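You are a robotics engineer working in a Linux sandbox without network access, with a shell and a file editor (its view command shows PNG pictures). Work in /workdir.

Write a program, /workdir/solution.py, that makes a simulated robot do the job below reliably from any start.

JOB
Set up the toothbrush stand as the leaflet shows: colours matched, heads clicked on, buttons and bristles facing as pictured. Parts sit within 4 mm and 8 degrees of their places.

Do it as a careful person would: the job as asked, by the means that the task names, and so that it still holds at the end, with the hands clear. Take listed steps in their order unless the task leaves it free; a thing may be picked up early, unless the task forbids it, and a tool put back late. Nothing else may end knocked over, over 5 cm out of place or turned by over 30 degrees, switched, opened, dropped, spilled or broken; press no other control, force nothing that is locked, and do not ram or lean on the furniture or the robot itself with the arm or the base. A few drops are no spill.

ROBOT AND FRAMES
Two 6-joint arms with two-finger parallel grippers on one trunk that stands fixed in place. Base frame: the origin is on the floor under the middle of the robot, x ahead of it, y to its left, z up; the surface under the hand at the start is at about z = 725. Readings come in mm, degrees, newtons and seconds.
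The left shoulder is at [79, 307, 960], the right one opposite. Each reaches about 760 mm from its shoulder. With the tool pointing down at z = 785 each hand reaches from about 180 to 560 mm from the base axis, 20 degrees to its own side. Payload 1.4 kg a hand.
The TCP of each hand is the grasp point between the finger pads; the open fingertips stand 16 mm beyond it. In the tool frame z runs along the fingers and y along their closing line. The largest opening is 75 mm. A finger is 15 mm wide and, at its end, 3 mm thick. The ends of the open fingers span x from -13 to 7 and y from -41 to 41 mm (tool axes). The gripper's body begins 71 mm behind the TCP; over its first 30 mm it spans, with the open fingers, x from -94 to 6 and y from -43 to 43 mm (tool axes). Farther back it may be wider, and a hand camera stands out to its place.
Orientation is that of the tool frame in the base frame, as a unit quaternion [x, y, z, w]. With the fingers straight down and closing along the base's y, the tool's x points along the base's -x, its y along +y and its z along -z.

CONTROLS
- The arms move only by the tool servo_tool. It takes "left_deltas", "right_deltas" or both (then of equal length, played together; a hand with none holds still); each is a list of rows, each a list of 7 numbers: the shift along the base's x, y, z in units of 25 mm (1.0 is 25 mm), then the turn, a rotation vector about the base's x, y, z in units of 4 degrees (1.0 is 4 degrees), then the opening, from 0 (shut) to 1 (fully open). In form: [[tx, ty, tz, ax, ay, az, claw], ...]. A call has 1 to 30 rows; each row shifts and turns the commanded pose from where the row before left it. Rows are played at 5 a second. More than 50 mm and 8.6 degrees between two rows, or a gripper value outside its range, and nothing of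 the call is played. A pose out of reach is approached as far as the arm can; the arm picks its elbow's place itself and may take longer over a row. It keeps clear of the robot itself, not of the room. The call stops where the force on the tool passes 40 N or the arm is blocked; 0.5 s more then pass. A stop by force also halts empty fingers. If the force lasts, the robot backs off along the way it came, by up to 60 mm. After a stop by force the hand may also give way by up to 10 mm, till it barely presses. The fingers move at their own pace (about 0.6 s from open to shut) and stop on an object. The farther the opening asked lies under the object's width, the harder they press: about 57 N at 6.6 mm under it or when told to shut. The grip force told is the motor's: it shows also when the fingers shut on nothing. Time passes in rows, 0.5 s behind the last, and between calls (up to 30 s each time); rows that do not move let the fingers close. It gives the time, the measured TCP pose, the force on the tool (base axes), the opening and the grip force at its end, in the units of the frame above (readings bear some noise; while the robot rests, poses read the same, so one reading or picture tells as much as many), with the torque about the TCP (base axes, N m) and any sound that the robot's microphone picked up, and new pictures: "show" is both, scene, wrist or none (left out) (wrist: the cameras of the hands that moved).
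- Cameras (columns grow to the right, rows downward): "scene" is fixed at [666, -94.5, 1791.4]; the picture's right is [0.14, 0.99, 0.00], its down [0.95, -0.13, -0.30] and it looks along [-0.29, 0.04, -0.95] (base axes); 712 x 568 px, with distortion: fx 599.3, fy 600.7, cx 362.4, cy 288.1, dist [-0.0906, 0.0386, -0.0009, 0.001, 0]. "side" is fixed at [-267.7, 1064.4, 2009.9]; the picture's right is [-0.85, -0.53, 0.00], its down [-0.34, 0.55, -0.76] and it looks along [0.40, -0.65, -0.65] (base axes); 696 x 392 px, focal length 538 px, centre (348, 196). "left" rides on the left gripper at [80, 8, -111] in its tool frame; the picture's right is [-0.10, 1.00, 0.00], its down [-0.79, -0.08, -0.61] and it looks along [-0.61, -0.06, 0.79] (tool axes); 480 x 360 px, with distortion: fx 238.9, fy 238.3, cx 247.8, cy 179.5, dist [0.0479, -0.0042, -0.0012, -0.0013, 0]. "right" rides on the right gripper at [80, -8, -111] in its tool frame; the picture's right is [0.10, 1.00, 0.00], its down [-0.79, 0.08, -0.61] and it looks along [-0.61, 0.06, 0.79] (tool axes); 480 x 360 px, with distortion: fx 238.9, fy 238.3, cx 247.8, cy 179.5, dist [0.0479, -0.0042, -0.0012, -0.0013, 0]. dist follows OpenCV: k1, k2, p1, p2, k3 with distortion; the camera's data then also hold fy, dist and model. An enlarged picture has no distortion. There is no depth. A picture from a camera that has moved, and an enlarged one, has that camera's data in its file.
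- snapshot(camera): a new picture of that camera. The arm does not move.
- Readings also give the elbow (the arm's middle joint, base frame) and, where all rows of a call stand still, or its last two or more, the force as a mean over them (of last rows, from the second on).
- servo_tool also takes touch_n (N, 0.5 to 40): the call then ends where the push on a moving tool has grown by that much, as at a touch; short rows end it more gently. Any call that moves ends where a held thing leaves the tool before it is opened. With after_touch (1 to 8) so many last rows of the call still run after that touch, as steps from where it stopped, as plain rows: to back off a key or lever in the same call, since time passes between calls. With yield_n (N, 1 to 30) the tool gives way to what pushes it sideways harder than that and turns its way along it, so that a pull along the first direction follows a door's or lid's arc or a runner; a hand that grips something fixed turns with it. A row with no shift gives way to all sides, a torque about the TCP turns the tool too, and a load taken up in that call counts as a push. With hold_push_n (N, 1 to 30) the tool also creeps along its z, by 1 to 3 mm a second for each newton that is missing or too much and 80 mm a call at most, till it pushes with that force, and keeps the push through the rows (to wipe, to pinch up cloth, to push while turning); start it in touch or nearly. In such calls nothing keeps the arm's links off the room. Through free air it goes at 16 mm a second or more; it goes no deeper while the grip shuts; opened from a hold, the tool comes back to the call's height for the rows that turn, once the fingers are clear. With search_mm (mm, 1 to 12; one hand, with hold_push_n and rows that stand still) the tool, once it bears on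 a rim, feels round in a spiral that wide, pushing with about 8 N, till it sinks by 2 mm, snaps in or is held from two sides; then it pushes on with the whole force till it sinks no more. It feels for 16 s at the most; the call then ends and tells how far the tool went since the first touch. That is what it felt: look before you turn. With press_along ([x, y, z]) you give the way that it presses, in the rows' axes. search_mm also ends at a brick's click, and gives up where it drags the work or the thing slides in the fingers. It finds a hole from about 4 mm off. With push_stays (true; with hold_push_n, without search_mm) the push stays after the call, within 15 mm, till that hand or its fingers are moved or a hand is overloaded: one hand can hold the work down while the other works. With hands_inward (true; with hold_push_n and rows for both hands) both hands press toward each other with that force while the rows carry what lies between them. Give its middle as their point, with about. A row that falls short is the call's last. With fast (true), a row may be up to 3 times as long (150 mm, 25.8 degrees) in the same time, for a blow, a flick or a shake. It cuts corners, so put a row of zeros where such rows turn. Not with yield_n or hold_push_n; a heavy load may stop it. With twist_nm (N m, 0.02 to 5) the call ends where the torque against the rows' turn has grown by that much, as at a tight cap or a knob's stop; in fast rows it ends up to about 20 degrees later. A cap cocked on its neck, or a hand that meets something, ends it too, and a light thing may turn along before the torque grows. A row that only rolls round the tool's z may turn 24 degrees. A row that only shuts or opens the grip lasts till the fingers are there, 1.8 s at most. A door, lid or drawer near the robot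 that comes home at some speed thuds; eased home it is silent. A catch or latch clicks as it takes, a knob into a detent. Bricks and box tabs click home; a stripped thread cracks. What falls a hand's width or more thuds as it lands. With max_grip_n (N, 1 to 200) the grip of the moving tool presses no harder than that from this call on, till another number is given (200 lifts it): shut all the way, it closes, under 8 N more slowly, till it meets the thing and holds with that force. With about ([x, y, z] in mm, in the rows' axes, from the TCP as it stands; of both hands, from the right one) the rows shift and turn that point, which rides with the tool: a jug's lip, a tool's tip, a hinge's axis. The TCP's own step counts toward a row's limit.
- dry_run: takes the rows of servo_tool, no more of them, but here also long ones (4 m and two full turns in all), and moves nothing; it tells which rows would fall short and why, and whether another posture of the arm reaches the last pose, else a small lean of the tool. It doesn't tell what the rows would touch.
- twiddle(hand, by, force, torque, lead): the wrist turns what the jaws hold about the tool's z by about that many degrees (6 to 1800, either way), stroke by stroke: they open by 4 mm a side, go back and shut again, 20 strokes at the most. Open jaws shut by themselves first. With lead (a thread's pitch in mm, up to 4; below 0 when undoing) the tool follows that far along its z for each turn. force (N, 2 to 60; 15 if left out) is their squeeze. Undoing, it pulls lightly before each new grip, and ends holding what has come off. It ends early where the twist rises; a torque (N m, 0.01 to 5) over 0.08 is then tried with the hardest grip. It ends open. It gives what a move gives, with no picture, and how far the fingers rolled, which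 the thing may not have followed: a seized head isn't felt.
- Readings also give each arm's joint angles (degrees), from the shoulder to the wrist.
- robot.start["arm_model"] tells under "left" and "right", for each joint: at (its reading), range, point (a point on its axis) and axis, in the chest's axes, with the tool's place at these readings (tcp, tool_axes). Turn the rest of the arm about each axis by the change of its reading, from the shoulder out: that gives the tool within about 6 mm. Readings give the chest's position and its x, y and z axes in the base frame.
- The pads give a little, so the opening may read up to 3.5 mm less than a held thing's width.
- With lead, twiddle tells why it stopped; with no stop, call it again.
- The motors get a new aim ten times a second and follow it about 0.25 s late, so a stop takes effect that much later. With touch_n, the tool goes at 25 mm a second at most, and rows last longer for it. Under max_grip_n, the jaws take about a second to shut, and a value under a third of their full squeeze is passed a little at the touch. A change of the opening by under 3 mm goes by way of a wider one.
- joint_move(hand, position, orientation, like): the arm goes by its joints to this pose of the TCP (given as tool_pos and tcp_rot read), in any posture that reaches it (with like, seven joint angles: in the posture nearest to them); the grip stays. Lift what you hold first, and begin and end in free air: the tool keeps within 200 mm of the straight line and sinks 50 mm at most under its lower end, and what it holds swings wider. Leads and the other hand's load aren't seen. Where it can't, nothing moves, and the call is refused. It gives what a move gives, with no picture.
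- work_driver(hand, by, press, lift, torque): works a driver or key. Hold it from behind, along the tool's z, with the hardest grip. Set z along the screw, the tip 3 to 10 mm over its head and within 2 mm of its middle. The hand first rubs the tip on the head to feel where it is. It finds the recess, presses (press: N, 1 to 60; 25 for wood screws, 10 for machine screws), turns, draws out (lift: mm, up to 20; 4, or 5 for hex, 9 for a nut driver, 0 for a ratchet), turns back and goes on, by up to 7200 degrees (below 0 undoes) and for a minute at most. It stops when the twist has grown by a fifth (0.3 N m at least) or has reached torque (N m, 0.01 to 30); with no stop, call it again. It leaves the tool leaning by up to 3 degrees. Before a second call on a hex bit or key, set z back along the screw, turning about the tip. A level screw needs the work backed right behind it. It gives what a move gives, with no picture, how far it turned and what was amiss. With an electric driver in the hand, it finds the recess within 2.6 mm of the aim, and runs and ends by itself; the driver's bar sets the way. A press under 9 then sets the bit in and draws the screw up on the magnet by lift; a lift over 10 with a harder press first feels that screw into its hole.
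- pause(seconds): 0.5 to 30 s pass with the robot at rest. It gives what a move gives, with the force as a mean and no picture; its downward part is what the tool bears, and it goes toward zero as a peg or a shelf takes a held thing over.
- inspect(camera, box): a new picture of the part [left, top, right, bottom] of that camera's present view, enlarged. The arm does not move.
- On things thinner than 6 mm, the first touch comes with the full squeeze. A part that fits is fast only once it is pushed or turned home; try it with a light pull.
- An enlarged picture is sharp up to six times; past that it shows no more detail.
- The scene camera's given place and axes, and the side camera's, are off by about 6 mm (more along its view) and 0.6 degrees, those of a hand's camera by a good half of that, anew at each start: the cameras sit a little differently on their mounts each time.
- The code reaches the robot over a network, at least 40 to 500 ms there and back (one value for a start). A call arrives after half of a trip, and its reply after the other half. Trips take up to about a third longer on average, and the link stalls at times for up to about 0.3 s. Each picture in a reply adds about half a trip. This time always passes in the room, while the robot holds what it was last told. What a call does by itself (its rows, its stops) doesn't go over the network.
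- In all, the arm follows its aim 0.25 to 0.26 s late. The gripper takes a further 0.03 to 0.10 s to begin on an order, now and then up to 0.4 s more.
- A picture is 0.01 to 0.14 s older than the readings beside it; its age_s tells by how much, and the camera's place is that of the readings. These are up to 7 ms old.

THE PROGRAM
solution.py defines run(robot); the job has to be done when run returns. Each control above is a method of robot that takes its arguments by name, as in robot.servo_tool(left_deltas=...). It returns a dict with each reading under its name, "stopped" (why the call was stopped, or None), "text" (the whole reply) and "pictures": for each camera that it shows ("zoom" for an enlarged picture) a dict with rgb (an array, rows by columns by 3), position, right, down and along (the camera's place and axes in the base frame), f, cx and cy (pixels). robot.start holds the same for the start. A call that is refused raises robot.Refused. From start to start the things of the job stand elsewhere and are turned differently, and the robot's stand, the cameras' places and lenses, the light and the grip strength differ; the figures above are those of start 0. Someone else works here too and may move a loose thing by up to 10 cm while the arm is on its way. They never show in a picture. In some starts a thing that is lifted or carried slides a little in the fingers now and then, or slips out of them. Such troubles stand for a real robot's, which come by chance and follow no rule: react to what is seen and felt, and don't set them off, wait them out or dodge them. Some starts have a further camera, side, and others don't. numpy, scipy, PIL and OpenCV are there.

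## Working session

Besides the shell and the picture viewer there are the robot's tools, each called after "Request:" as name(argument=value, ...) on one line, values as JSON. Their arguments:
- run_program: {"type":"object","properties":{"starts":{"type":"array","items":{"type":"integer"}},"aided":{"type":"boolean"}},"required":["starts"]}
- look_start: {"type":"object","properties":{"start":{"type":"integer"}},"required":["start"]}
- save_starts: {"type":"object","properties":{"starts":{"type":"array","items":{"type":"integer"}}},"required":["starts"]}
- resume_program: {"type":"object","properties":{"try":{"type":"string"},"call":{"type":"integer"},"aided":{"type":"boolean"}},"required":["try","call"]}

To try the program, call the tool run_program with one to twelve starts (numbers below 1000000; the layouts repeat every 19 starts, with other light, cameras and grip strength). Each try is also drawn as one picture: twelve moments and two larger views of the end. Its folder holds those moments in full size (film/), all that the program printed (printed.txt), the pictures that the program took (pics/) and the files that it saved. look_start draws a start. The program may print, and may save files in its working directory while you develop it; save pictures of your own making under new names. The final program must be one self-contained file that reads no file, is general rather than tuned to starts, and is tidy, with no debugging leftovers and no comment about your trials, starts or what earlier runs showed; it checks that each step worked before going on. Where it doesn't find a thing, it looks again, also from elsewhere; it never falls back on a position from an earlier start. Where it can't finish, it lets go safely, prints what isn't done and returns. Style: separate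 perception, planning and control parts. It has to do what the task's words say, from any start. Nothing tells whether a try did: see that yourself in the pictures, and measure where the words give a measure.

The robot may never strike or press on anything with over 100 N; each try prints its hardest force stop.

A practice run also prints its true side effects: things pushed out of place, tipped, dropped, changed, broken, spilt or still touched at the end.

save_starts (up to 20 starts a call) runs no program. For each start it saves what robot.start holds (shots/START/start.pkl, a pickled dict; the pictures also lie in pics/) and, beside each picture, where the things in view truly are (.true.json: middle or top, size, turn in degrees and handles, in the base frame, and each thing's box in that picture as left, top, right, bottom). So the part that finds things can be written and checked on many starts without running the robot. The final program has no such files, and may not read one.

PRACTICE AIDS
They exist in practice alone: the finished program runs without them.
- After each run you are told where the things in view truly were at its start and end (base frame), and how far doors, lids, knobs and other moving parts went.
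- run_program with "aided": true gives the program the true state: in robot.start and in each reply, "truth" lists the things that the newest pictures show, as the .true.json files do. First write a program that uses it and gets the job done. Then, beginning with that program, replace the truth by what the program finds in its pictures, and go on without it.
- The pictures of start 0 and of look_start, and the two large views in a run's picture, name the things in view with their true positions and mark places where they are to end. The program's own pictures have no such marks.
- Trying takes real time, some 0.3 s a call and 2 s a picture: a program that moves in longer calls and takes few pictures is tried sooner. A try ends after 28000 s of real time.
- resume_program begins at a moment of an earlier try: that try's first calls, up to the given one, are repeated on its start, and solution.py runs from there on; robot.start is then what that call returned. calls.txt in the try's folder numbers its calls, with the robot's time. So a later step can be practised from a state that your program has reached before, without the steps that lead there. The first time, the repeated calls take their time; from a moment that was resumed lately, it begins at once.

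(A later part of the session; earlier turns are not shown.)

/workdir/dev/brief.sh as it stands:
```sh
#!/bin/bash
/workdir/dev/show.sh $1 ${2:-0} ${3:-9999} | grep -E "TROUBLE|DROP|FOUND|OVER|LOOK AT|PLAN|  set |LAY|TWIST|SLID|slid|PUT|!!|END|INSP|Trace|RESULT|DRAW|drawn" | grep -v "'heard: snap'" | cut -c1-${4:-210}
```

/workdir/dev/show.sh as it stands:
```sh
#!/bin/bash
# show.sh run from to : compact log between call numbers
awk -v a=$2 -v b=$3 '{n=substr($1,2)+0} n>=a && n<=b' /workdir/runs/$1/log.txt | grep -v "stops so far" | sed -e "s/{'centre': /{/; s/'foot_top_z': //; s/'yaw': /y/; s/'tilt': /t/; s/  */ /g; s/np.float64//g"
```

```bash
cd /workdir; dev/brief.sh 018_start109; echo; cat dev/drops.json; cat dev/droptest.py; cat dev/tracer.py
```

```text
[0 0s] DROPS {'purple handle': 0.7601287644502541, 'first head': 0.7530037125706386, 'second head': 0.6279734382409594, 'beaker': 0.8949078248905937}
[12 22s] SLIDES job 71.1 [601. -0. 15.] [(array([511., -59., -36.]), (27.8), [])] 9s
[12 22s] SLIDE right hd20 t20 at[-63. -0. 40.] [511. -59. -36.]
[36 92s] slid to [519. -57. -33.] {[521.0, -53.0, 755.0], y-33.0, t0, [725.0, 785.0]}
[36 92s] PLAN green handle 0.2 left hd-55 t10 at[428. 193. 839.] 2s 
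[70 160s] PUT green handle rel [ 0. -0.1 0.4] rot [-0.2 0.5 -0.1] sd [0.3 0.2 0.6] 4.9 {[423.0, 11.0, 811.0], y-34.0, t0, [737.0, 885.0]}
[74 174s] LOOK AT green handle [-0.04 -0.96 0.27] [421. 7. 811.] lean0 y-33 sd 0.8 {[423.0, 11.0, 811.0], y-34.0, t0, [737.0, 885.0]}
[74 174s] PLAN orange handle 0.3 left hd-55 t20 at[439. 323. 839.] 1s 
[106 248s] PUT orange handle rel [-0.2 0.4 0.2] rot [-0.3 0.4 0.1] sd [0.3 0.2 0.5] 4.9 {[469.0, -18.0, 811.0], y-33.0, t0, [737.0, 885.0]}
[111 267s] LOOK AT orange handle [-0.04 -0.94 0.33] [466. -21. 811.] lean0 y-33 sd 0.9 {[469.0, -18.0, 811.0], y-33.0, t0, [737.0, 885.0]}
[111 267s] PLAN purple handle 0.5 left hd-75 t30 at[432. 259. 840.] 1s 
[127 312s] !! ['heard: thud']
[128 313s] DROPPED purple handle at [514. 70. 840.]
[128 313s] TROUBLE in approach : injected drop of purple handle
[134 325s] LOOK AT purple handle [-0.58 -0.43 0.69] [505. 99. 799.] lean0 y-56 sd 10.8 {[508.0, 102.0, 799.0], y-50.0, t0, [725.0, 873.0]}
[134 325s] FOUND purple handle [505. 99. 799.] lean0 y-56 {[508.0, 102.0, 799.0], y-50.0, t0, [725.0, 873.0]}
[134 325s] PLAN purple handle 0.2 left hd-36 t30 at[505. 99. 833.] 2s 
[160 374s] PUT purple handle rel [-0.2 -0. 0.5] rot [-0.3 0. -0.6] sd [0.4 0.2 0.5] 9.0 {[514.0, -48.0, 811.0], y-34.0, t0, [737.0, 885.0]}
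[165 392s] LOOK AT purple handle [ 0.02 -0.97 0.26] [512. -52. 811.] lean0 y-34 sd 0.8 {[514.0, -48.0, 811.0], y-34.0, t0, [737.0, 885.0]}
[165 392s] PLAN green ring 1.3 right hd-11 t20 at[ 523. -413. 743.] 1s 
[170 403s] TROUBLE in align : the work has shifted
[176 415s] LOOK AT green ring [-0.01 0.44 0.9 ] [ 495. -346. 729.] lean0 y0 sd 4.5 {[496.0, -341.0, 729.0], y-22.0, t0, [725.0, 733.0]}
[176 415s] FOUND green ring [ 495. -346. 729.] lean0 y0 {[496.0, -341.0, 729.0], y-22.0, t0, [725.0, 733.0]}
[176 415s] PLAN green ring 1.3 right hd-10 t20 at[ 493. -346. 744.] 1s 
[228 503s] PUT green ring rel [-0.2 -0.1 -0.2] rot [-0. -0. -0.9] sd [0.3 0.2 0.4] 4.4 {[424.0, 12.0, 863.0], y50.0, t0, [859.0, 867.0]}
[229 503s] PLAN orange ring inf left hd-1 t-90 at[ 783. -349. 733.] 0s 
[229 503s] DRAW 2.7 right [[0.19, -0.66, 0.73, 757.6], [-0.98, -0.13, 0.14, -350.25], [-0.0, -0.74, -0.67, 741.34]]
[251 545s] drawn to [ 697. -345. 729.] lean0 y-2 {[767.0, -346.0, 729.0], y80.0, t0, [725.0, 733.0]}
[257 556s] LOOK AT orange ring [-0.81 0.09 0.58] [ 766. -349. 729.] lean0 y0 sd 4.9 {[767.0, -346.0, 729.0], y80.0, t0, [725.0, 733.0]}
[257 556s] FOUND orange ring [ 766. -349. 729.] lean0 y0 {[767.0, -346.0, 729.0], y80.0, t0, [725.0, 733.0]}
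[257 556s] PLAN orange ring inf left hd0 t-90 at[ 781. -349. 733.] 0s 
[257 556s] DRAW 2.6 right [[0.19, -0.71, 0.68, 756.28], [-0.98, -0.14, 0.13, -349.81], [-0.0, -0.69, -0.72, 742.09]]
[276 587s] drawn to [ 758. -347. 729.] lean0 y-1 {[759.0, -343.0, 729.0], y86.0, t0, [725.0, 733.0]}
[277 587s] PLAN orange ring inf left hd-0 t-90 at[ 774. -348. 733.] 0s 
[277 587s] DRAW 2.5 right [[0.07, 0.72, 0.69, 749.07], [1.0, -0.05, -0.05, -348.04], [-0.0, 0.69, -0.72, 742.06]]
[290 616s] drawn to [ 744. -346. 729.] lean0 y-2 {[748.0, -341.0, 729.0], y86.0, t0, [725.0, 733.0]}
[291 616s] PLAN orange ring 2.6 right hd-3 t50 at[ 738. -346. 741.] 0s 
[347 706s] PUT orange ring rel [-0.2 0.3 -2.2] rot [-0.1 0.2 4.8] sd [0.4 0.2 0.3] 10.3 {[469.0, -18.0, 863.0], y126.0, t0, [859.0, 867.0]}
[348 706s] PLAN purple ring 1.2 right hd-6 t20 at[ 554. -370. 744.] 0s 
[388 775s] PUT purple ring rel [-0.2 -0. -0.2] rot [ 0. -0.1 -0.1] sd [0.3 0.2 0.4] 4.6 {[514.0, -48.0, 863.0], y134.0, t0, [859.0, 867.0]}
[389 775s] PLAN first head 0.6 right hd16 t20 at[ 473. -184. 758.] 1s 
[408 818s] !! ['right hand out of reach, approached as far as the arm can: row 16 (row 16: joint 4 at its end (1 is at the shoulder); short by 4.0 mm and 2.0 degrees)']
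[408 818s] DROPPED first head at [ 458. -105. 894.]
[408 818s] TROUBLE in approach : injected drop of first head
[435 865s] PUT first head rel [-0.1 -0.2 -0.2] rot [-0.2 0.2 0.2] sd [0.2 0.3 0.4] 5.0 {[422.0, 9.0, 903.0], y-33.0, t0, [867.0, 938.0]}
[439 883s] LOOK AT first head [ 0.08 -0.87 0.49] [419. 7. 902.] lean0 y-33 sd 4.9 {[422.0, 9.0, 903.0], y-33.0, t0, [867.0, 938.0]}
[442 895s] LOOK AT first head [ 0.02 -0.94 0.34] [419. 7. 902.] lean0 y-33 sd 2.0 {[422.0, 9.0, 903.0], y-33.0, t0, [867.0, 938.0]}
[442 895s] PLAN second head 0.6 right hd17 t20 at[ 487. -232. 758.] 1s 
[459 936s] !! ['heard: thud']
[459 936s] DROPPED second head at [ 497. -176. 885.]
[459 936s] TROUBLE in approach : injected drop of second head
[465 947s] OVER second head [ 399. -137. 731.] lean92 y-142 unfaced {[399.0, -130.0, 733.0], y129.0, t93, [719.0, 746.0]}
[470 965s] LOOK AT second head [-0.58 -0.69 0.43] [ 397. -137. 732.] lean94 y127 sd 7.8 {[399.0, -130.0, 733.0], y129.0, t93, [719.0, 746.0]}
[470 965s] FOUND second head [ 397. -137. 732.] lean94 y127 {[399.0, -130.0, 733.0], y129.0, t93, [719.0, 746.0]}
[470 965s] PLAN second head 8.9 right hd42 t52 at[ 408. -129. 741.] 1s [ 398. -137. 731.] lean92 y130
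[518 1061s] PUT second head rel [-0.2 -0. -0.2] rot [-0.5 -0. 1.4] sd [0.2 0.2 0.7] 2.1 {[472.0, -19.0, 903.0], y68.0, t0, [867.0, 938.0]}
[519 1061s] TWIST second head 4.0 left by -60.0 hd-2 t21 at[464. -22. 892.] {[472.0, -19.0, 903.0], y68.0, t0, [867.0, 938.0]}
[538 1114s] PUT second head rel [-0.2 -0. -0.2] rot [-0. 0.7 36.7] sd [0.2 0.3 0.4] 4.6 {[469.0, -21.0, 903.0], y4.0, t0, [867.0, 939.0]}
[543 1133s] LOOK AT second head [-0.06 -0.88 0.47] [465. -22. 903.] lean0 y4 sd 1.7 {[469.0, -21.0, 903.0], y4.0, t0, [867.0, 939.0]}
[543 1133s] TWIST second head 0.6 right by -37.2 hd84 t20 at[464. -23. 892.] {[469.0, -21.0, 903.0], y4.0, t0, [867.0, 939.0]}
[561 1178s] PUT second head rel [ 0. -0.2 -0.4] rot [-0.6 0.2 0.3] sd [0.2 0.3 0.4] 2.1 {[467.0, -21.0, 903.0], y-33.0, t0, [867.0, 938.0]}
[562 1178s] PLAN third head 0.6 right hd17 t20 at[ 502. -281. 758.] 1s 
[606 1262s] PUT third head rel [ 0. -0.1 -0.1] rot [-0.3 0.3 0.1] sd [0.2 0.3 0.4] 1.9 {[513.0, -51.0, 903.0], y-34.0, t0, [867.0, 938.0]}
[607 1262s] PLAN dispenser 2.2 right hd39 t70 at[559. 231. 818.] 2s 
[646 1361s] PUT dispenser rel [ 0.4 -0.3 1.1] rot [-0.2 0.1 1. ] sd [0.3 0.3 0.2] 3.6 {[561.0, -79.0, 795.0], y-39.0, t0, [737.0, 853.0]}
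[647 1361s] PLAN beaker 0.6 right hd13 t30 at[ 639. -217. 800.] 1s 
[662 1392s] DROPPED beaker at [ 635. -205. 825.]
[662 1392s] TROUBLE in approach : injected drop of beaker
[668 1402s] LOOK AT beaker [-0.67 0.42 0.61] [ 649. -213. 763.] lean0 y4 sd 1.5 {[651.0, -209.0, 763.0], y-41.0, t0, [725.0, 801.0]}
[668 1402s] FOUND beaker [ 649. -213. 763.] lean0 y4 {[651.0, -209.0, 763.0], y-41.0, t0, [725.0, 801.0]}
[668 1402s] PLAN beaker 0.4 right hd4 t30 at[ 649. -213. 799.] 1s 
[684 1425s] TROUBLE in move : a pose is out of the right arm's reach
[713 1467s] PUT beaker rel [-0.1 0.1 0.2] rot [ 0.2 -0.4 0.4] sd [0.3 0.3 0.4] 3.1 {[616.0, -115.0, 775.0], y-49.0, t0, [737.0, 813.0]}
[720 1492s] INSPECT []
[724 1506s] LOOK AT orange handle [ 0.03 -0.96 0.29] [465. -23. 811.] lean0 y-33 sd 3.2 {[468.0, -19.0, 811.0], y-89.0, t0, [737.0, 885.0]}
[727 1516s] LOOK AT orange handle [-0.01 -0.96 0.26] [465. -23. 811.] lean0 y-33 sd 3.1 {[468.0, -19.0, 811.0], y-89.0, t0, [737.0, 885.0]}
[730 1526s] LOOK AT orange handle [-0.02 -0.89 0.45] [465. -23. 811.] lean0 y-33 sd 3.1 {[468.0, -19.0, 811.0], y-89.0, t0, [737.0, 885.0]}
[733 1538s] LOOK AT orange handle [-0.05 -0.92 0.39] [465. -23. 811.] lean0 y-33 sd 3.0 {[468.0, -19.0, 811.0], y-89.0, t0, [737.0, 885.0]}
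[736 1550s] LOOK AT first head [ 0.02 -0.84 0.54] [419. 7. 902.] lean0 y-33 sd 1.7 {[422.0, 9.0, 903.0], y-34.0, t0, [867.0, 938.0]}
[739 1562s] LOOK AT second head [ 0.02 -0.77 0.64] [464. -23. 903.] lean0 y-33 sd 1.9 {[467.0, -21.0, 903.0], y-33.0, t0, [867.0, 938.0]}
[742 1571s] LOOK AT third head [ 0.06 -0.82 0.57] [511. -52. 903.] lean0 y-34 sd 1.8 {[513.0, -51.0, 903.0], y-34.0, t0, [867.0, 938.0]}
[744 1584s] END cpu 644

{"seed":1,"groups":[["green handle","orange handle","purple handle"],["first head"],["second head","third head"],["dispenser","beaker"]]}
"Development: lets parts fall on purpose, and keeps the job's state for resuming."
from tracer import *
import tracer,json,copy
def keep_states():
    rec=S.Worker.recover
    def recover(w):
        j=G.job
        for t in j.things.values(): t.kept,t.clues=t.clues,[]
        kept={t:t.__dict__.pop('kept') for t in j.things.values()}
        pass; r=w.driver.robot; w.driver.robot=None; reply=w.driver.reply; w.driver.reply=None
        try: pickle.dump(j,open(f'state_{G.robot.n+G.base}.pkl','wb'))
        finally: w.driver.robot=r; w.driver.reply=reply
        for t in kept: t.clues=kept[t]
        log('STATE',G.robot.n+G.base); rec(w)
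    S.Worker.recover=recover
    init=S.Job.__init__
    def i(j,robot): G.job=j; init(j,robot)
    S.Job.__init__=i; G.base=0
def inject(robot):
    cfg=json.load(open('/workdir/dev/drops.json'))
    rnd=np.random.default_rng(int(abs(robot.start['left_tool_pos'][0]*1000+robot.start['right_tool_pos'][1]*10))+cfg['seed'])
    G.drops={}
    for group in cfg['groups']:
        G.drops[group[rnd.integers(len(group))]]=rnd.uniform(0.3,0.9)
    log('DROPS',G.drops); G.open=False
    play=S.Driver.play; rows=S.Driver._rows
    def _rows(d,name,*a):
        r=rows(d,name,*a)
        if G.open and d.scene.hands[name].held.kind=='head':
            a=rnd.uniform(0,7); w=[float(1.7*np.cos(a)),float(1.7*np.sin(a)),0.]; c=r[-1][6]
            r=r[:-1]+[[0,0,.4]+w+[c]]*4+[[0.]*6+[c]]+[[0.]*6+[.4]]*3+[[0,0,.4]+[-x for x in w]+[.4]]*4; d.aim[name]=moved(d.aim[name],(0,0,80))
        elif G.open: r=r[:-4]+[x[:6]+[min((d.scene.hands[name].opening+12)/75,1)] for x in r[-4:]]
        return r
    def p(d,paths,*a,**k):
        for name,way in paths.items():
            h=d.scene.hands[name].held
            if h and h.name in G.drops and G.put and len(way)>4:
                n=max(2,int(G.drops.pop(h.name)*len(way))); G.open=True
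                try: play(d,{name:way[:n]},*a,**k)
                finally: G.open=False
                log('DROPPED',h.name,'at',h.pose[:3,3].round()); raise S.Trouble('injected drop of '+h.name)
        return play(d,paths,*a,**k)
    S.Driver.play=p; S.Driver._rows=_rows
def run(robot):
    robot=begin(robot); install(); keep_states(); inject(robot); G.cap=2300; t=time.process_time()
    try: S.run(robot)
    except Exception: log(traceback.format_exc()); print(traceback.format_exc())
    log('END cpu',round(time.process_time()-t))
if __name__=='__main__':
    d='/workdir/tmp/replay_'+sys.argv[1]; os.makedirs(d,exist_ok=True); os.chdir(d); G.draw=False
    try: run(Replay('/workdir/runs/'+sys.argv[1]))
    except Replay.End as e: print(e)
    os.system(f'cp views.pkl /workdir/runs/{sys.argv[1]}/')
"Development tracing of the worker."
from harness import *
def wrap_method(cls,name,before=None,after=None):
    f=getattr(cls,name)
    def g(self,*a,**k):
        if before: before(self,*a,**k)
        t=time.process_time()
        try: r=f(self,*a,**k)
        except S.Trouble as e:
            if not getattr(e,'told',0): log('TROUBLE in',name,':',e); e.told=1
            raise
        if after: after(self,r,time.process_time()-t,*a,**k)
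        return r
    setattr(cls,name,g)
def describe(g):
    y=g[:3,1]; hd=np.arctan2(y[1],y[0])/DEG-90; z=(turn('z',-hd)@g)[:3,2]; return f"hd{wrap(hd):.0f} t{np.arctan2(z[0],-z[2])/DEG:.0f} at{g[:3,3].round()}"
def rel(sc,a,pose,base):
    P=inverse(pose)@a.pose; C=np.sqrt(np.diag(sc.belief.doubt(a,base)))
    return f"rel {P[:3,3].round(1)} rot {(to_twist(P)[3:]/DEG).round(1)} sd {C[:3].round(1)} {C[5]/DEG:.1f}"
def where(t): return f"{apply(t.pose,t.middle[None])[0].round()} lean{lean_of(t.pose):.0f} y{yaw_of(t.pose):.0f}"+(' LOST' if t.lost else '')+('' if t.faced else ' unfaced')
def install():
    W=S.Worker; S.print=lambda *a:(log(*a),builtins.print(*a))
    wrap_method(S.Transfer,'taking',after=lambda s,r,t:log(f'PLAN {s.thing.name} {r[0]:.1f} {r[1]}',describe(s.thing.pose@r[2]) if r[1] else '',f'{t:.0f}s',where(s.thing) if s.thing.lying else ''))
    wrap_method(S.Transfer,'setting',after=lambda s,r,t:log(f'  set {r[0]:.1f}',r[1] and (r[1].base and r[1].base.name,describe(r[1].pose@inverse(s.thing.local)),round(yaw_of(r[1].local))),f'{t:.0f}s'))
    wrap_method(S.Transfer,'laying',after=lambda s,r,t:log(f'  LAY {r[0]:.1f}',r[1] and describe(r[1].pose@inverse(s.thing.local)),f'{t:.0f}s'))
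    wrap_method(S.Transfer,'twisting',after=lambda s,r,t:log(f'TWIST {s.thing.name} {r[0]:.1f} {r[1]} by {r[3]:.1f}',describe(s.thing.pose@r[2]),true_of(s.thing)))
    wrap_method(S.Transfer,'drawing',after=lambda s,r,t:log(f'DRAW {r[0]:.1f} {r[1]}',r[2][:3].round(2).tolist()))
    wrap_method(S.Slides,'best',after=lambda s,r,t:log(f'SLIDES job {s.jobs[0]:.1f}',s.places[0].round(),[(s.places[b].round(),round(s.jobs[b],1),[x.name for x in g]) for a,b,g in r],f'{t:.0f}s'))
    wrap_method(S.Space,'way',after=lambda s,r,t,*a:log('   way',s.hand.name,None if r is None else len(r),f'{t:.1f}s') if r is None or t>4 else None)
    wrap_method(W,'look_around',after=lambda s,r,t:log('AROUND lost:',[x.name for x in s.scene.things.values() if x.lost]))
    wrap_method(W,'look_over_table',after=lambda s,r,t,th:log('OVER',th.name,where(th),true_of(th)))
    wrap_method(W,'look_at',after=lambda s,r,t,th,*a:log('LOOK AT',th.name,r if r is None else (th.pose[:3,:3].T@r).round(2),where(th),f'sd {np.sqrt(s.belief.doubt(th,s.scene.things["stand"])[5,5])/DEG:.1f}',true_of(th)))
    wrap_method(W,'second_view',after=lambda s,r,t,*a:log('   second view',r,[describe(s.hands[n].pose) for n in r]))
    wrap_method(W,'grasp',after=lambda s,r,t,th,n,g:log('  gripped',th.name,'w',s.hands[n].opening,'in hand',(inverse(g)@inverse(th.local))[:3,3].round(1) if not th.round else ''))
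    wrap_method(W,'take',after=lambda s,r,t,th,n,g:log('  lifted',describe(inverse(th.local)),'plan',describe(g),true_of(th)))
    def put_before(s,th,pl): G.put=(th,pl)
    def put_after(s,r,t,th,pl,*a): log('  PUT',th.name,rel(s.scene,th,pl.pose,pl.base),'LOST' if th.lost else '',true_of(th)); G.put=None
    G.put=None; wrap_method(W,'put',put_before,put_after); wrap_method(W,'twist',None,put_after)
    def moved_(d,r,t,name,poses,pace,**k):
        if pace>8 or not G.put or d.scene.hands[name].held is None: return
        th,pl=G.put; log('    move',rel(d.scene,th,pl.pose,pl.base),'push',-k.get('force',np.zeros(3))[2],'F',d.reply[name+'_force'],d.heard)
    wrap_method(S.Driver,'move',after=moved_)
    def aligned(s,r,t,name,goal,*a):
        o,q=gap_between(s.hands[name].pose,goal()); log('    aligned',o.round(1),q.round(1),rel(s.scene,G.put[0],G.put[1].pose,G.put[1].base) if G.put else '')
    wrap_method(W,'align',after=aligned)
    wrap_method(W,'slide',before=lambda s,n,g,goal:log('SLIDE',n,describe(g),goal.round()),after=lambda s,r,t,n,g,goal:log('  slid to',S.table_pose(s.scene.things['stand'].pose).round(),true_of(s.scene.things['stand'])))
    wrap_method(W,'draw_in',after=lambda s,r,t,th,*a:log('  drawn to',where(th),true_of(th)))
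    wrap_method(S.Job,'inspect',after=lambda s,r,t:log('INSPECT',[x.name for x in s.open_parts()]))
    wrap_method(S.Job,'find',after=lambda s,r,t,th:log('FOUND',th.name,where(th),true_of(th)))
    for n in ('approach','insert','way','recover'): wrap_method(W,n)
def run(robot):
    robot=begin(robot); install(); t=time.process_time()
    try: S.run(robot)
    except Exception: log(traceback.format_exc()); print(traceback.format_exc())
    log('END cpu',round(time.process_time()-t))
if __name__=='__main__':
    os.makedirs('/workdir/tmp/replay',exist_ok=True); os.chdir('/workdir/tmp/replay')
    try: run(Replay('/workdir/runs/'+sys.argv[1]))
    except Replay.End as e: print(e)
```

```bash
cd /workdir; dev/brief.sh 018_start110
```

```text
[0 0s] DROPS {'orange handle': 0.4640049929448169, 'first head': 0.3069521135119652, 'second head': 0.5346676916787155, 'dispenser': 0.8715402238488597}
[12 20s] SLIDES job 10.3 [ 448. -110. -76.] [] 0s
[12 20s] PLAN green handle 0.0 left hd-34 t20 at[334. 116. 840.] 3s 
[43 106s] PUT green handle rel [-0.2 -0. 0. ] rot [-0.1 0.3 -0. ] sd [0.2 0.3 0.5] 4.1 {[410.0, 19.0, 811.0], y-75.0, t0, [737.0, 885.0]}
[47 122s] LOOK AT green handle [ 0. -0.93 0.38] [420. 5. 811.] lean0 y-76 sd 0.8 {[410.0, 19.0, 811.0], y-75.0, t0, [737.0, 885.0]}
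[47 122s] PLAN orange handle 0.1 left hd-37 t20 at[326. 246. 840.] 2s 
[60 165s] DROPPED orange handle at [378. 196. 806.]
[60 165s] TROUBLE in approach : injected drop of orange handle
[65 174s] OVER orange handle [449. 203. 739.] lean90 y-88 {[437.0, 220.0, 737.0], y-87.0, t91, [718.0, 756.0]}
[69 187s] LOOK AT orange handle [-0.59 -0.59 -0.56] [449. 207. 736.] lean92 y-88 sd 1.3 {[437.0, 220.0, 737.0], y-87.0, t91, [718.0, 756.0]}
[69 187s] FOUND orange handle [449. 207. 736.] lean92 y-88 {[437.0, 220.0, 737.0], y-87.0, t91, [718.0, 756.0]}
[69 187s] PLAN orange handle 4.5 left hd3 t-12 at[456. 208. 743.] 2s [449. 207. 736.] lean92 y-88
[129 286s] PUT orange handle rel [ 0.2 -0. 1.5] rot [-0.3 0.2 -1.4] sd [0.2 0.3 0.2] 0.8 {[425.0, -36.0, 811.0], y-78.0, t0, [737.0, 885.0]}
[130 286s] PLAN purple handle 0.2 right hd54 t30 at[330. 181. 841.] 3s 
[162 387s] PUT purple handle rel [-0.2 -0.8 0.7] rot [-0. -0.3 -0.3] sd [0.3 0.2 0.5] 4.8 {[437.0, -89.0, 811.0], y-75.0, t0, [737.0, 885.0]}
[166 404s] LOOK AT purple handle [ 0.01 -0.98 0.21] [ 446. -103. 812.] lean0 y-76 sd 0.8 {[437.0, -89.0, 811.0], y-75.0, t0, [737.0, 885.0]}
[166 404s] PLAN green ring 1.4 right hd39 t20 at[ 287. -263. 743.] 1s 
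[172 421s] !! ["right hand out of reach, approached as far as the arm can: row 1 (row 1: the arm would meet the robot's body; short by 3.0 mm and 0.0 degrees)"]
[173 421s] TROUBLE in align : the work has shifted
[175 424s] PLAN green ring 1.4 right hd40 t20 at[ 287. -263. 743.] 1s 
[210 484s] PUT green ring rel [-0.3 0. -0.4] rot [-0. -0. -1.9] sd [0.3 0.3 0.4] 4.4 {[410.0, 19.0, 863.0], y50.0, t0, [859.0, 867.0]}
[211 484s] PLAN orange ring 1.3 right hd-24 t20 at[ 539. -489. 743.] 0s 
[248 554s] PUT orange ring rel [-0.1 0. -0.2] rot [-0. 0. 0.2] sd [0.3 0.2 0.4] 4.7 {[425.0, -36.0, 863.0], y84.0, t0, [859.0, 867.0]}
[249 554s] PLAN purple ring 1.3 right hd21 t20 at[ 558. -110. 743.] 1s 
[288 626s] PUT purple ring rel [ 0.1 -0.1 0.1] rot [-0. 0. -1.2] sd [0.3 0.2 0.4] 4.6 {[438.0, -88.0, 863.0], y100.0, t0, [859.0, 867.0]}
[289 626s] PLAN first head 0.6 right hd-13 t20 at[ 456. -328. 758.] 1s 
[304 670s] DROPPED first head at [ 465. -311. 861.]
[304 670s] TROUBLE in approach : injected drop of first head
[309 678s] OVER first head [ 405. -293. 732.] lean91 y-151 unfaced {[397.0, -284.0, 736.0], y-82.0, t92, [725.0, 747.0]}
[313 697s] LOOK AT first head [0.8 0.19 0.56] [ 403. -298. 740.] lean92 y-175 unfaced sd 4.0 {[397.0, -284.0, 736.0], y-82.0, t92, [725.0, 747.0]}
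[313 697s] FOUND first head [ 403. -298. 740.] lean92 y-175 unfaced {[397.0, -284.0, 736.0], y-82.0, t92, [725.0, 747.0]}
[313 697s] PLAN first head 5.7 right hd7 t42 at[ 416. -297. 752.] 1s [ 403. -298. 740.] lean92 y-175 unfaced
[351 789s] PUT first head rel [ 0.1 -0.1 0. ] rot [ 0.3 -0.6 -86.2] sd [0.2 0.3 0.6] 9.2 {[413.0, 17.0, 903.0], y66.0, t1, [867.0, 939.0]}
[356 819s] LOOK AT first head [-0.12 -0.57 0.81] [420. 6. 903.] lean0 y65 sd 1.8 {[413.0, 17.0, 903.0], y66.0, t1, [867.0, 939.0]}
[356 819s] TWIST first head 4.0 left by -141.2 hd35 t60 at[414. 1. 888.] {[413.0, 17.0, 903.0], y66.0, t1, [867.0, 939.0]}
[364 847s] TROUBLE in align : the work has shifted
[366 852s] TWIST first head 4.1 left by -141.2 hd35 t60 at[413. 1. 888.] {[413.0, 17.0, 903.0], y66.0, t1, [867.0, 939.0]}
[389 899s] PUT first head rel [0. 0.1 1.3] rot [-0.2 0.1 0.2] sd [0.3 0.2 0.3] 4.6 {[408.0, 17.0, 903.0], y-76.0, t0, [867.0, 938.0]}
[393 914s] LOOK AT first head [-0.03 -0.85 0.52] [420. 5. 904.] lean0 y-77 sd 1.9 {[408.0, 17.0, 903.0], y-76.0, t0, [867.0, 938.0]}
[393 914s] PLAN second head 0.6 right hd-14 t20 at[ 444. -377. 758.] 1s 
[408 958s] !! ['heard: thud']
[408 958s] DROPPED second head at [ 480. -295. 892.]
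[408 958s] TROUBLE in approach : injected drop of second head
[413 968s] OVER second head [ 523. -357. 732.] lean89 y-75 unfaced {[517.0, -345.0, 732.0], y-162.0, t91, [724.0, 739.0]}
[417 983s] LOOK AT second head [-0.56 0.19 -0.81] [ 521. -357. 733.] lean90 y100 sd 8.3 {[517.0, -345.0, 732.0], y-162.0, t91, [724.0, 739.0]}
[417 983s] FOUND second head [ 521. -357. 733.] lean90 y100 {[517.0, -345.0, 732.0], y-162.0, t91, [724.0, 739.0]}
[417 983s] PLAN second head 22.9 right hd16 t10 at[ 500. -364. 744.] 1s [ 523. -357. 732.] lean90 y106
[428 1005s] LAY -0.8 hd120 t9 at[ 341. -109. 744.] 4s
[434 1036s] TROUBLE in align : the work has shifted
[436 1040s] LAY -1.1 hd109 t23 at[333. -69. 744.] 5s
[448 1069s] PUT second head rel [ 0.2 -1.6 -2.3] rot [ -7.7 -1.7 -18. ] sd [1. 0.8 1. ] 3.7 {[320.0, -33.0, 732.0], y16.0, t91, [721.0, 743.0]}
[449 1069s] PLAN second head 6.6 right hd108 t-31 at[332. -62. 743.] 1s [327. -48. 732.] lean91 y16
[499 1176s] PUT second head rel [0. 0. 0.] rot [-0.1 0.2 0.6] sd [0.4 0.3 0.2] 6.5 {[424.0, -38.0, 903.0], y-24.0, t0, [867.0, 938.0]}
[504 1199s] LOOK AT second head [ 0.32 -0.81 0.49] [434. -49. 903.] lean0 y-24 sd 7.7 {[424.0, -38.0, 903.0], y-24.0, t0, [867.0, 938.0]}
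[507 1211s] LOOK AT second head [-0.01 -0.94 0.35] [434. -49. 903.] lean0 y-25 sd 2.0 {[424.0, -38.0, 903.0], y-24.0, t0, [867.0, 938.0]}
[507 1211s] TWIST second head 0.5 right by -51.9 hd65 t30 at[433. -52. 892.] {[424.0, -38.0, 903.0], y-24.0, t0, [867.0, 938.0]}
[525 1253s] PUT second head rel [0. 0.1 0.4] rot [-0.3 0.2 -0.2] sd [0.2 0.4 0.4] 2.1 {[423.0, -36.0, 903.0], y-76.0, t0, [867.0, 939.0]}
[526 1253s] PLAN third head 0.5 right hd-14 t20 at[ 432. -426. 758.] 1s 
[567 1338s] PUT third head rel [ 0.1 -0.1 -0.4] rot [-0.2 0. 0. ] sd [0.2 0.3 0.4] 1.9 {[434.0, -90.0, 903.0], y-75.0, t0, [867.0, 938.0]}
[568 1338s] PLAN dispenser 2.9 left hd-11 t60 at[681. 146. 782.] 1s 
[588 1405s] !! ['heard: thud']
[588 1405s] DROPPED dispenser at [ 523. -173. 863.]
[588 1405s] TROUBLE in approach : injected drop of dispenser
[594 1424s] LOOK AT dispenser [-0.62 0.63 -0.47] [ 539. -252. 740.] lean92 y5 sd 2.8 {[533.0, -237.0, 738.0], y5.0, t91, [720.0, 756.0]}
[594 1424s] FOUND dispenser [ 539. -252. 740.] lean92 y5 {[533.0, -237.0, 738.0], y5.0, t91, [720.0, 756.0]}
[594 1424s] PLAN dispenser 4.3 right hd95 t41 at[ 543. -271. 743.] 2s [ 541. -253. 738.] lean91 y5
[622 1495s] PUT dispenser rel [-0. -0.5 1.1] rot [ 0.1 0.5 -0.4] sd [0.2 0.3 0.6] 3.0 {[452.0, -141.0, 795.0], y-178.0, t0, [737.0, 853.0]}
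[623 1495s] PLAN beaker 0.1 right hd-8 t20 at[ 605. -382. 800.] 2s 
[654 1558s] PUT beaker rel [-0.6 -0.4 0.3] rot [ 0.4 -0.5 1.5] sd [0.3 0.2 0.4] 2.8 {[467.0, -205.0, 775.0], y44.0, t0, [737.0, 813.0]}
[661 1583s] INSPECT []
[665 1600s] LOOK AT green handle [ 0.03 -0.95 0.3 ] [421. 4. 811.] lean0 y-76 sd 3.1 {[411.0, 17.0, 811.0], y177.0, t0, [737.0, 885.0]}
[668 1614s] LOOK AT green handle [ 0.01 -0.98 0.22] [421. 4. 811.] lean0 y-76 sd 3.1 {[411.0, 17.0, 811.0], y177.0, t0, [737.0, 885.0]}
[671 1628s] LOOK AT green handle [-0. -0.83 0.56] [421. 4. 811.] lean0 y-76 sd 3.1 {[411.0, 17.0, 811.0], y177.0, t0, [737.0, 885.0]}
[674 1641s] LOOK AT green handle [ 0.03 -0.95 0.3 ] [421. 4. 811.] lean0 y-75 sd 3.1 {[411.0, 17.0, 811.0], y177.0, t0, [737.0, 885.0]}
[677 1656s] LOOK AT orange handle [ 0.71 -0.61 0.34] [437. -49. 811.] lean1 y-123 sd 1.4 {[425.0, -35.0, 811.0], y-124.0, t0, [737.0, 885.0]}
[677 1656s] TWIST orange handle 6.1 right by 10.0 hd7 t79 at[437. -49. 838.] {[425.0, -35.0, 811.0], y-124.0, t0, [737.0, 885.0]}
[693 1692s] PUT orange handle rel [0.6 0.3 1.2] rot [ 0.3 -0.1 -34.8] sd [0.3 0.3 0.3] 1.0 {[425.0, -36.0, 811.0], y-109.0, t0, [737.0, 885.0]}
[694 1692s] TWIST orange handle 5.9 right by 10.0 hd9 t70 at[435. -49. 840.] {[425.0, -36.0, 811.0], y-109.0, t0, [737.0, 885.0]}
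[712 1734s] PUT orange handle rel [0.4 0.1 1.5] rot [ 0.1 -0. -19.7] sd [0.2 0.3 0.2] 0.9 {[424.0, -36.0, 811.0], y-95.0, t0, [737.0, 885.0]}
[713 1734s] TWIST orange handle 3.5 left by 19.5 hd-6 t80 at[434. -50. 819.] {[424.0, -36.0, 811.0], y-95.0, t0, [737.0, 885.0]}
[737 1817s] PUT orange handle rel [0.5 0. 1.6] rot [ 0.2 0. -0.3] sd [0.1 0.4 0.2] 0.8 {[425.0, -36.0, 811.0], y-76.0, t0, [737.0, 885.0]}
[741 1834s] LOOK AT first head [ 0.05 -0.92 0.4 ] [421. 4. 903.] lean0 y-78 sd 1.9 {[408.0, 17.0, 903.0], y-76.0, t0, [867.0, 938.0]}
[744 1850s] LOOK AT second head [-0.68 -0.43 0.59] [435. -49. 903.] lean0 y-27 sd 8.5 {[424.0, -38.0, 903.0], y-27.0, t0, [867.0, 938.0]}
[747 1866s] LOOK AT second head [-0.03 -0.97 0.26] [435. -49. 903.] lean0 y-27 sd 8.1 {[424.0, -38.0, 903.0], y-27.0, t0, [867.0, 938.0]}
[750 1880s] LOOK AT second head [ 0.03 -0.95 0.31] [435. -49. 903.] lean0 y-27 sd 7.8 {[424.0, -38.0, 903.0], y-27.0, t0, [867.0, 938.0]}
[753 1892s] LOOK AT second head [-0.04 -0.96 0.28] [435. -49. 903.] lean0 y-28 sd 2.1 {[424.0, -38.0, 903.0], y-27.0, t0, [867.0, 938.0]}
[753 1892s] TWIST second head 0.7 right by -47.7 hd42 t10 at[435. -49. 892.] {[424.0, -38.0, 903.0], y-27.0, t0, [867.0, 938.0]}
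[772 1945s] PUT second head rel [-0.2 -0.5 -1. ] rot [-0.3 -0.2 -0.2] sd [0.2 0.3 0.5] 1.9 {[421.0, -36.0, 903.0], y-76.0, t0, [867.0, 938.0]}
[777 1964s] LOOK AT third head [ 0.01 -0.84 0.54] [ 446. -103. 903.] lean0 y-76 sd 1.7 {[435.0, -89.0, 903.0], y-75.0, t0, [867.0, 938.0]}
[778 1975s] END cpu 813
```

```bash
cd /workdir; for r in 018_start110 018_start109 018_start108 018_start107 017_start104 017_start105; do grep -B3 -A1 "heard: snap'" runs/$r/log.txt | grep -E "move|snap" | sed -e "s/  */ /g; s/np.float64//g" | cut -c1-150 | head -14; echo; done
```

```text
[343 776s] move rel [ 0.6 -0. 10.5] rot [ -0.4 0. -86.5] sd [0.6 1. 0.5] 8.9 push 2.5 F [-0.1, -0.5, 2.9] 
[344 778s] move rel [-3. -1.3 10.7] rot [ -1.8 0.6 -86.6] sd [0.7 1. 0.6] 8.9 push -0.0 F [-0.6, -0.8, 2.1] 
[345 781s] move rel [1.1 0.1 0.2] rot [ -0.3 -0.1 -86.3] sd [0.8 1.1 0.7] 8.9 push 9.0 F [-0.8, -1.1, 9.8] 
[346 783s] !! ['heard: snap']
[346 783s] move rel [ 2.5 0.6 -4.9] rot [ 0.2 -0.5 -86.3] sd [0.9 1.1 0.8] 8.9 push 13.0 F [0.4, 0.3, 12.0] heard: snap
[491 1161s] move rel [ 1.4 0.8 10.4] rot [ 0.2 -0.6 0.2] sd [0.9 1.5 0.6] 5.3 push 2.5 F [0.3, 0.2, 3.4] 
[492 1162s] move rel [ 4.9 5.2 11.3] rot [ 1.6 -1.7 -0. ] sd [1. 1.5 0.7] 5.3 push -0.0 F [-0.3, -2.0, 2.6] 
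[493 1167s] move rel [-0.7 0.1 0.4] rot [-0.1 -0. 0.6] sd [1. 1.6 0.8] 5.3 push 9.0 F [-0.7, -0.1, 8.6] 
[494 1170s] !! ['heard: snap']
[494 1170s] move rel [-3.4 -1.4 -5.7] rot [-1. 0.9 0.8] sd [1.1 1.6 0.9] 5.3 push 13.0 F [0.8, 0.4, 11.7] heard: snap
[560 1329s] move rel [ 0.3 2.3 12.2] rot [ 0.8 0.2 -0.1] sd [0.9 0.6 0.5] 1.8 push -0.0 F [0.3, -0.3, 2.0] 
[561 1330s] move rel [-1.1 5.8 8.2] rot [1.5 0.5 0. ] sd [1. 0.6 0.6] 1.8 push -0.0 F [-1.1, -0.9, 3.0] 
[562 1333s] !! ['heard: snap']
[562 1333s] move rel [ 1.1 -1.3 -2.6] rot [-0.2 0. -0.1] sd [1.1 0.8 0.7] 1.9 push 9.0 F [0.0, 0.1, 8.9] heard: snap

[428 856s] move rel [ 1.1 2.5 11.9] rot [ 0.8 -0.2 -0. ] sd [1. 0.8 0.8] 3.3 push -0.0 F [0.0, 1.3, 2.1] 
[429 857s] move rel [0.5 5.4 7.8] rot [ 1.6 -0.2 0.2] sd [1.1 0.8 0.8] 3.3 push -0.0 F [-0.5, 0.7, 1.0] 
[430 860s] !! ['heard: snap']
[430 860s] move rel [-0.4 -2.2 -2.3] rot [-0.6 0.2 0. ] sd [1.1 0.9 0.9] 3.3 push 9.0 F [-1.9, -0.7, 8.2] heard: snap
[510 1049s] move rel [-0.9 -1.6 10.1] rot [-0.5 -0.1 -0.1] sd [0.8 1. 1.4] 1.4 push 2.5 F [0.8, -0.5, 2.5] 
[511 1050s] move rel [ 3. -0.9 10.3] rot [-0.3 -1.6 -0. ] sd [0.8 1.1 1.4] 1.4 push -0.0 F [0.2, -1.4, 2.3] 
[512 1054s] move rel [-2.2 -1. -0.6] rot [-0.6 0.5 -0. ] sd [0.9 1.1 1.5] 1.4 push 9.0 F [-0.5, -0.6, 7.1] 
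[513 1056s] !! ['heard: snap']
[513 1056s] move rel [-2.7 -0.8 -5.8] rot [-0.8 0.9 -0.1] sd [1. 1.2 1.5] 1.4 push 13.0 F [1.0, -0.1, 10.5] heard: snap
[598 1251s] move rel [-0.3 -0.9 11.8] rot [-0.2 -0. -0.2] sd [1. 0.9 0.8] 1.5 push 2.5 F [-0.3, -0.4, 1.3] 
[599 1252s] move rel [ 1.4 2.5 11.5] rot [ 1. -0.6 -0.3] sd [1.1 0.9 0.8] 1.5 push -0.0 F [-0.5, -0.1, 1.3] 
[600 1255s] move rel [-0.4 -1.7 2.2] rot [-0.2 -0. -0.2] sd [1.1 1. 0.9] 1.5 push 9.0 F [-0.6, -0.3, 8.4] 
[601 1257s] !! ['heard: snap']
[601 1257s] move rel [-1. -2.5 -2.6] rot [-0.7 0.2 -0.2] sd [1.1 1. 1. ] 1.5 push 13.0 F [0.0, 0.6, 11.6] heard: snap

[555 1315s] move rel [-0.2 0.9 11.8] rot [0.6 0. 0.1] sd [1. 0.6 1.2] 2.3 push -0.0 F [-0.1, 0.1, 1.9] 
[556 1316s] move rel [-0.7 3.3 10.5] rot [1.8 0.9 0.4] sd [1. 0.6 1.3] 2.3 push -0.0 F [0.2, -0.3, 1.9] 
[557 1319s] move rel [ 2. 0.2 -0.7] rot [-0.1 -0.5 -0.3] sd [1.1 0.8 1.3] 2.3 push 9.0 F [-0.7, -1.2, 8.6] 
[558 1321s] !! ['heard: snap']
[558 1321s] move rel [ 2.5 -0.3 -5.9] rot [-0.7 -1.3 -0.7] sd [1.1 0.8 1.4] 2.3 push 13.0 F [-0.5, -0.4, 12.4] heard: snap
[712 1696s] move rel [ 0.8 1.5 12.2] rot [0.8 0.6 0.3] sd [1. 0.6 0.5] 9.4 push -0.0 F [-0.8, -0.4, 1.0] 
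[713 1697s] move rel [-0.1 2.6 11.4] rot [1.4 1.6 0.3] sd [1. 0.7 0.6] 9.4 push -0.0 F [-0.7, 0.7, 1.7] 
[714 1701s] !! ['heard: snap']
[714 1701s] move rel [ 1.4 -0. -3.6] rot [-0. 0.1 0. ] sd [1.1 0.8 0.8] 9.4 push 9.0 F [0.9, 0.4, 7.9] heard: snap
[823 1943s] move rel [-1.3 2. 11.3] rot [0.2 0.5 0.2] sd [0.6 0.9 0.5] 3.0 push -0.0 F [0.4, 0.8, 1.4] 
[824 1945s] move rel [-2.8 2.7 6.4] rot [0.4 0.7 0.2] sd [0.7 1. 0.6] 3.0 push -0.0 F [-0.7, -0.1, 2.6] 
[825 1947s] !! ['heard: snap']
[825 1947s] move rel [ 1. -0.1 -1.6] rot [-0. -0.3 0.4] sd [0.8 1. 0.7] 3.0 push 9.0 F [-0.3, -0.5, 7.1] heard: snap

[405 905s] move rel [ 2.9 4.9 12.3] rot [ 1.3 -0.7 -0.1] sd [1.1 1.1 1. ] 3.3 push -0.0 F [0.8, -0.9, 2.3] 
[406 907s] move rel [2.7 5.4 7.7] rot [ 1.4 -0.7 -0. ] sd [1.1 1.1 1. ] 3.3 push -0.0 F [0.4, -0.1, 2.1] 
[407 910s] !! ['heard: snap']
[407 910s] move rel [-0.4 -1.2 -0.7] rot [-0.4 0.3 0.1] sd [1.2 1.2 1.1] 3.3 push 9.0 F [-1.1, -0.6, 10.2] heard: snap
[451 1006s] move rel [-0.2 0.8 11.6] rot [0.2 0.2 0.3] sd [0.8 0.8 0.5] 2.9 push -0.0 F [-0.3, 0.0, 2.0] 
[452 1007s] move rel [-1.1 0.9 5.6] rot [0.4 0.2 0.4] sd [0.9 0.9 0.6] 2.9 push -0.0 F [-0.3, -0.2, 2.1] 
[453 1010s] move rel [ 0.2 -0.2 1.4] rot [0.1 0.1 0.4] sd [0.9 0.9 0.6] 2.9 push 9.0 F [1.0, -0.1, 9.3] 
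[454 1011s] !! ['heard: snap']
[454 1011s] move rel [ 0.4 0.1 -3. ] rot [-0. -0.4 0.4] sd [0.9 0.9 0.7] 2.9 push 13.0 F [-0.3, 0.3, 11.6] heard: snap

[513 1040s] move rel [-0.4 4.8 12.4] rot [ 1.2 -0.1 -0.2] sd [1.9 0.8 0.7] 12.1 push -0.0 F [0.6, 0.6, 1.2] 
[514 1041s] move rel [ 0.1 9.3 10.6] rot [2.6 0. 0.1] sd [1.9 0.9 0.8] 12.1 push -0.0 F [0.0, -0.8, 0.7] 
[515 1048s] !! stopped in row 30 (right hand): the arm was blocked; the commanded pose is now the measured one ['heard: snap', 'stopped in row 30 (rig
[515 1048s] TROUBLE in move : stopped in row 30 (right hand): the arm was blocked; the commanded pose is now the measured one
[721 1454s] move rel [ 1.8 2.7 12.4] rot [ 0.8 0. -0.2] sd [1.5 2.4 1.5] 7.9 push -0.0 F [1.3, 1.0, -0.1] 
[722 1455s] move rel [ 0. 7.8 11.8] rot [ 2.4 -0.2 0.1] sd [1.6 2.4 1.5] 7.9 push -0.0 F [3.1, 1.2, 1.8] 
[723 1462s] !! stopped in row 30 (right hand): the arm was blocked; the commanded pose is now the measured one ['heard: snap', 'stopped in row 30 (rig
[723 1462s] TROUBLE in move : stopped in row 30 (right hand): the arm was blocked; the commanded pose is now the measured one

[264 526s] move rel [ 1. 0.7 12.4] rot [ 0.4 -0. -0.3] sd [0.8 0.9 1.1] 2.9 push -0.0 F [-0.1, -1.3, 0.7] 
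[265 527s] move rel [0.7 1.1 7. ] rot [ 0.9 -0.2 -0.3] sd [0.9 1. 1.2] 2.9 push -0.0 F [-0.2, -0.4, 1.4] 
[266 530s] !! ['heard: snap']
[266 530s] move rel [-0.7 0.1 -1. ] rot [0. 0.1 0. ] sd [1. 1. 1.2] 2.9 push 13.0 F [-1.3, 0.8, 11.8] heard: snap
```

```bash
cd /workdir; dev/brief.sh 018_start107 0 9999 190 | grep -v "LOOK AT"
```

```text
[0 0s] DROPS {'green handle': 0.38890053079314524, 'first head': 0.34354303396643154, 'third head': 0.7556649770270327, 'dispenser': 0.6176511008284726}
[16 44s] SLIDES job 15.8 [491. -64. -95.] [(array([ 434., -118., -104.]), (9.4), [])] 9s
[16 44s] SLIDE right hd140 t10 at[-7. -0. 40.] [ 434. -118. -104.]
[36 109s] slid to [ 443. -106. -102.] {[444.0, -97.0, 755.0], y-102.0, t0, [725.0, 785.0]}
[36 109s] PLAN green handle 0.0 right hd66 t20 at[295. 123. 840.] 3s 
[51 148s] DROPPED green handle at [299. 114. 774.]
[51 148s] TROUBLE in approach : injected drop of green handle
[72 162s] OVER green handle [299. 116. 799.] lean0 y0 LOST {[290.0, 197.0, 805.0], y-84.0, t0, [731.0, 879.0]}
[84 201s] FOUND green handle [325. 177. 745.] lean105 y-4 {[327.0, 186.0, 746.0], y-6.0, t105, [710.0, 783.0]}
[84 201s] PLAN green handle 6.4 left hd58 t-36 at[341. 203. 746.] 2s [325. 177. 745.] lean105 y-4
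[127 287s] PUT green handle rel [ 0.1 -0. -0. ] rot [ 0.1 0.3 -0.8] sd [0.4 0.4 0.7] 5.2 {[456.0, 22.0, 811.0], y-175.0, t0, [737.0, 885.0]}
[132 316s] TWIST green handle 0.1 right by 76.0 hd-5 t20 at[455. 11. 846.] {[456.0, 22.0, 811.0], y-175.0, t0, [737.0, 885.0]}
[152 367s] PUT green handle rel [-0.2 -0.6 0.2] rot [ 0.2 -0.7 -0. ] sd [0.4 0.2 0.6] 4.2 {[456.0, 21.0, 811.0], y-99.0, t0, [737.0, 885.0]}
[156 382s] PLAN orange handle 0.1 left hd-33 t20 at[280. 253. 840.] 2s 
[190 458s] PUT orange handle rel [ 0.4 -0.6 -0. ] rot [-0.1 0.5 -0.6] sd [0.3 0.3 0.5] 4.2 {[447.0, -34.0, 811.0], y-101.0, t0, [737.0, 885.0]}
[194 472s] PLAN purple handle 0.1 right hd56 t30 at[287. 188. 840.] 2s 
[226 545s] PUT purple handle rel [0.5 0.2 0.1] rot [-0.1 -0.4 0. ] sd [0.3 0.2 0.5] 4.9 {[439.0, -88.0, 811.0], y-99.0, t0, [737.0, 885.0]}
[230 556s] PLAN green ring 1.3 left hd-62 t20 at[245. -91. 743.] 1s 
[279 645s] PUT green ring rel [ 0.3 0.4 -0.5] rot [-0. 0. 0.4] sd [0.2 0.3 0.4] 8.8 {[456.0, 22.0, 863.0], y17.0, t0, [859.0, 867.0]}
[280 645s] PLAN orange ring 1.3 right hd-21 t20 at[ 310. -417. 744.] 0s 
[316 721s] PUT orange ring rel [-0.1 -0.3 0.3] rot [0.1 0.1 0.8] sd [0.3 0.2 0.4] 4.7 {[448.0, -33.0, 863.0], y99.0, t0, [859.0, 867.0]}
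[317 721s] PLAN purple ring 1.4 right hd80 t20 at[387. -11. 743.] 3s 
[356 802s] PUT purple ring rel [ 0.2 -0.3 -0.3] rot [-0. -0. -0.3] sd [0.2 0.3 0.4] 4.5 {[439.0, -88.0, 863.0], y27.0, t0, [859.0, 867.0]}
[357 802s] PLAN first head 0.9 left hd-26 t20 at[ 308. -197. 758.] 2s 
[379 858s] !! ["left hand out of reach, approached as far as the arm can: row 7 (row 7: the arm can't take that pose from this posture; short by 6.0 mm and 3.0 degrees)"]
[379 858s] DROPPED first head at [ 292. -185. 809.]
[379 858s] TROUBLE in approach : injected drop of first head
[412 915s] PUT first head rel [-0. -0.2 -0.2] rot [-0.2 -0.1 -2.2] sd [0.2 0.3 0.4] 2.1 {[453.0, 22.0, 903.0], y-101.0, t0, [867.0, 938.0]}
[413 915s] PLAN second head 1.1 right hd-6 t10 at[ 303. -248. 757.] 1s 
[459 1017s] PUT second head rel [ 0.1 -0. -0.2] rot [-0.1 -0.2 0.6] sd [0.2 0.3 0.5] 1.9 {[444.0, -33.0, 903.0], y-99.0, t0, [867.0, 938.0]}
[460 1017s] PLAN third head 0.6 right hd4 t10 at[ 298. -298. 757.] 1s 
[474 1065s] !! ['heard: thud']
[475 1066s] DROPPED third head at [ 395. -212. 923.]
[475 1066s] TROUBLE in approach : injected drop of third head
[496 1083s] OVER third head [ 395. -212. 760.] lean0 y0 LOST {[377.0, -207.0, 745.0], y-75.0, t92, [731.0, 758.0]}
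[530 1151s] OVER third head [ 395. -212. 760.] lean0 y0 LOST {[377.0, -207.0, 745.0], y-75.0, t92, [731.0, 758.0]}
[534 1188s] TROUBLE in find : the third head is not to be found
[554 1203s] OVER third head [ 395. -212. 760.] lean0 y0 LOST {[377.0, -207.0, 745.0], y-75.0, t92, [731.0, 758.0]}
[587 1272s] OVER third head [ 395. -212. 760.] lean0 y0 LOST {[377.0, -207.0, 745.0], y-75.0, t92, [731.0, 758.0]}
[595 1319s] TROUBLE in find : the third head is not to be found
[596 1319s] PLAN dispenser 0.4 right hd51 t40 at[478. 157. 823.] 3s 
[614 1389s] !! ['heard: thud']
[614 1389s] DROPPED dispenser at [510. 17. 924.]
[614 1389s] TROUBLE in approach : injected drop of dispenser
[621 1415s] FOUND dispenser [570. 25. 738.] lean91 y78 {[572.0, 33.0, 738.0], y-99.0, t91, [717.0, 758.0]}
[621 1415s] PLAN dispenser 21.0 left hd-12 t29 at[572. 24. 744.] 1s [570. 25. 738.] lean91 y78
[639 1450s] LAY -1.1 hd-119 t30 at[283. -4. 745.] 8s
[653 1510s] PUT dispenser rel [-2.5 -1.2 0.3] rot [1.3 0.1 0.7] sd [1.7 0.8 1.8] 2.6 {[286.0, 8.0, 738.0], y152.0, t91, [717.0, 758.0]}
[654 1510s] PLAN dispenser 2.8 left hd-120 t-31 at[274. -15. 743.] 3s [283. -0. 737.] lean91 y-30
[689 1585s] PUT dispenser rel [ 0.2 -0.3 1.3] rot [-0.3 -0. -0. ] sd [0.2 0.3 0.2] 4.1 {[430.0, -141.0, 795.0], y-160.0, t0, [737.0, 853.0]}
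[690 1585s] PLAN beaker 0.1 right hd-0 t20 at[ 500. -335. 800.] 3s 
[736 1686s] TROUBLE in align : the work has shifted
[812 1834s] !! ['right hand out of reach, approached as far as the arm can: row 4 (row 4: joint 4 at its end (1 is at the shoulder); short by 5.0 mm and 1.0 degrees)']
[817 1842s] TROUBLE in align : the work has shifted
[845 2136s] !! ['right hand out of reach, approached as far as the arm can: row 30 (row 30: joint 4 at its end (1 is at the shoulder); short by 12.0 mm and 2.0 degrees)']
[845 2136s] TROUBLE in inspect : the arm fell short of its way
[849 2143s] INSPECT ['third head', 'beaker']
[872 2174s] OVER beaker [ 496. -144. 763.] lean91 y32 LOST {[409.0, -207.0, 780.0], y167.0, t11, [735.0, 824.0]}
[893 2249s] FOUND beaker [ 405. -218. 775.] lean0 y1 {[409.0, -207.0, 780.0], y167.0, t11, [735.0, 824.0]}
[901 2286s] END cpu 1167
```

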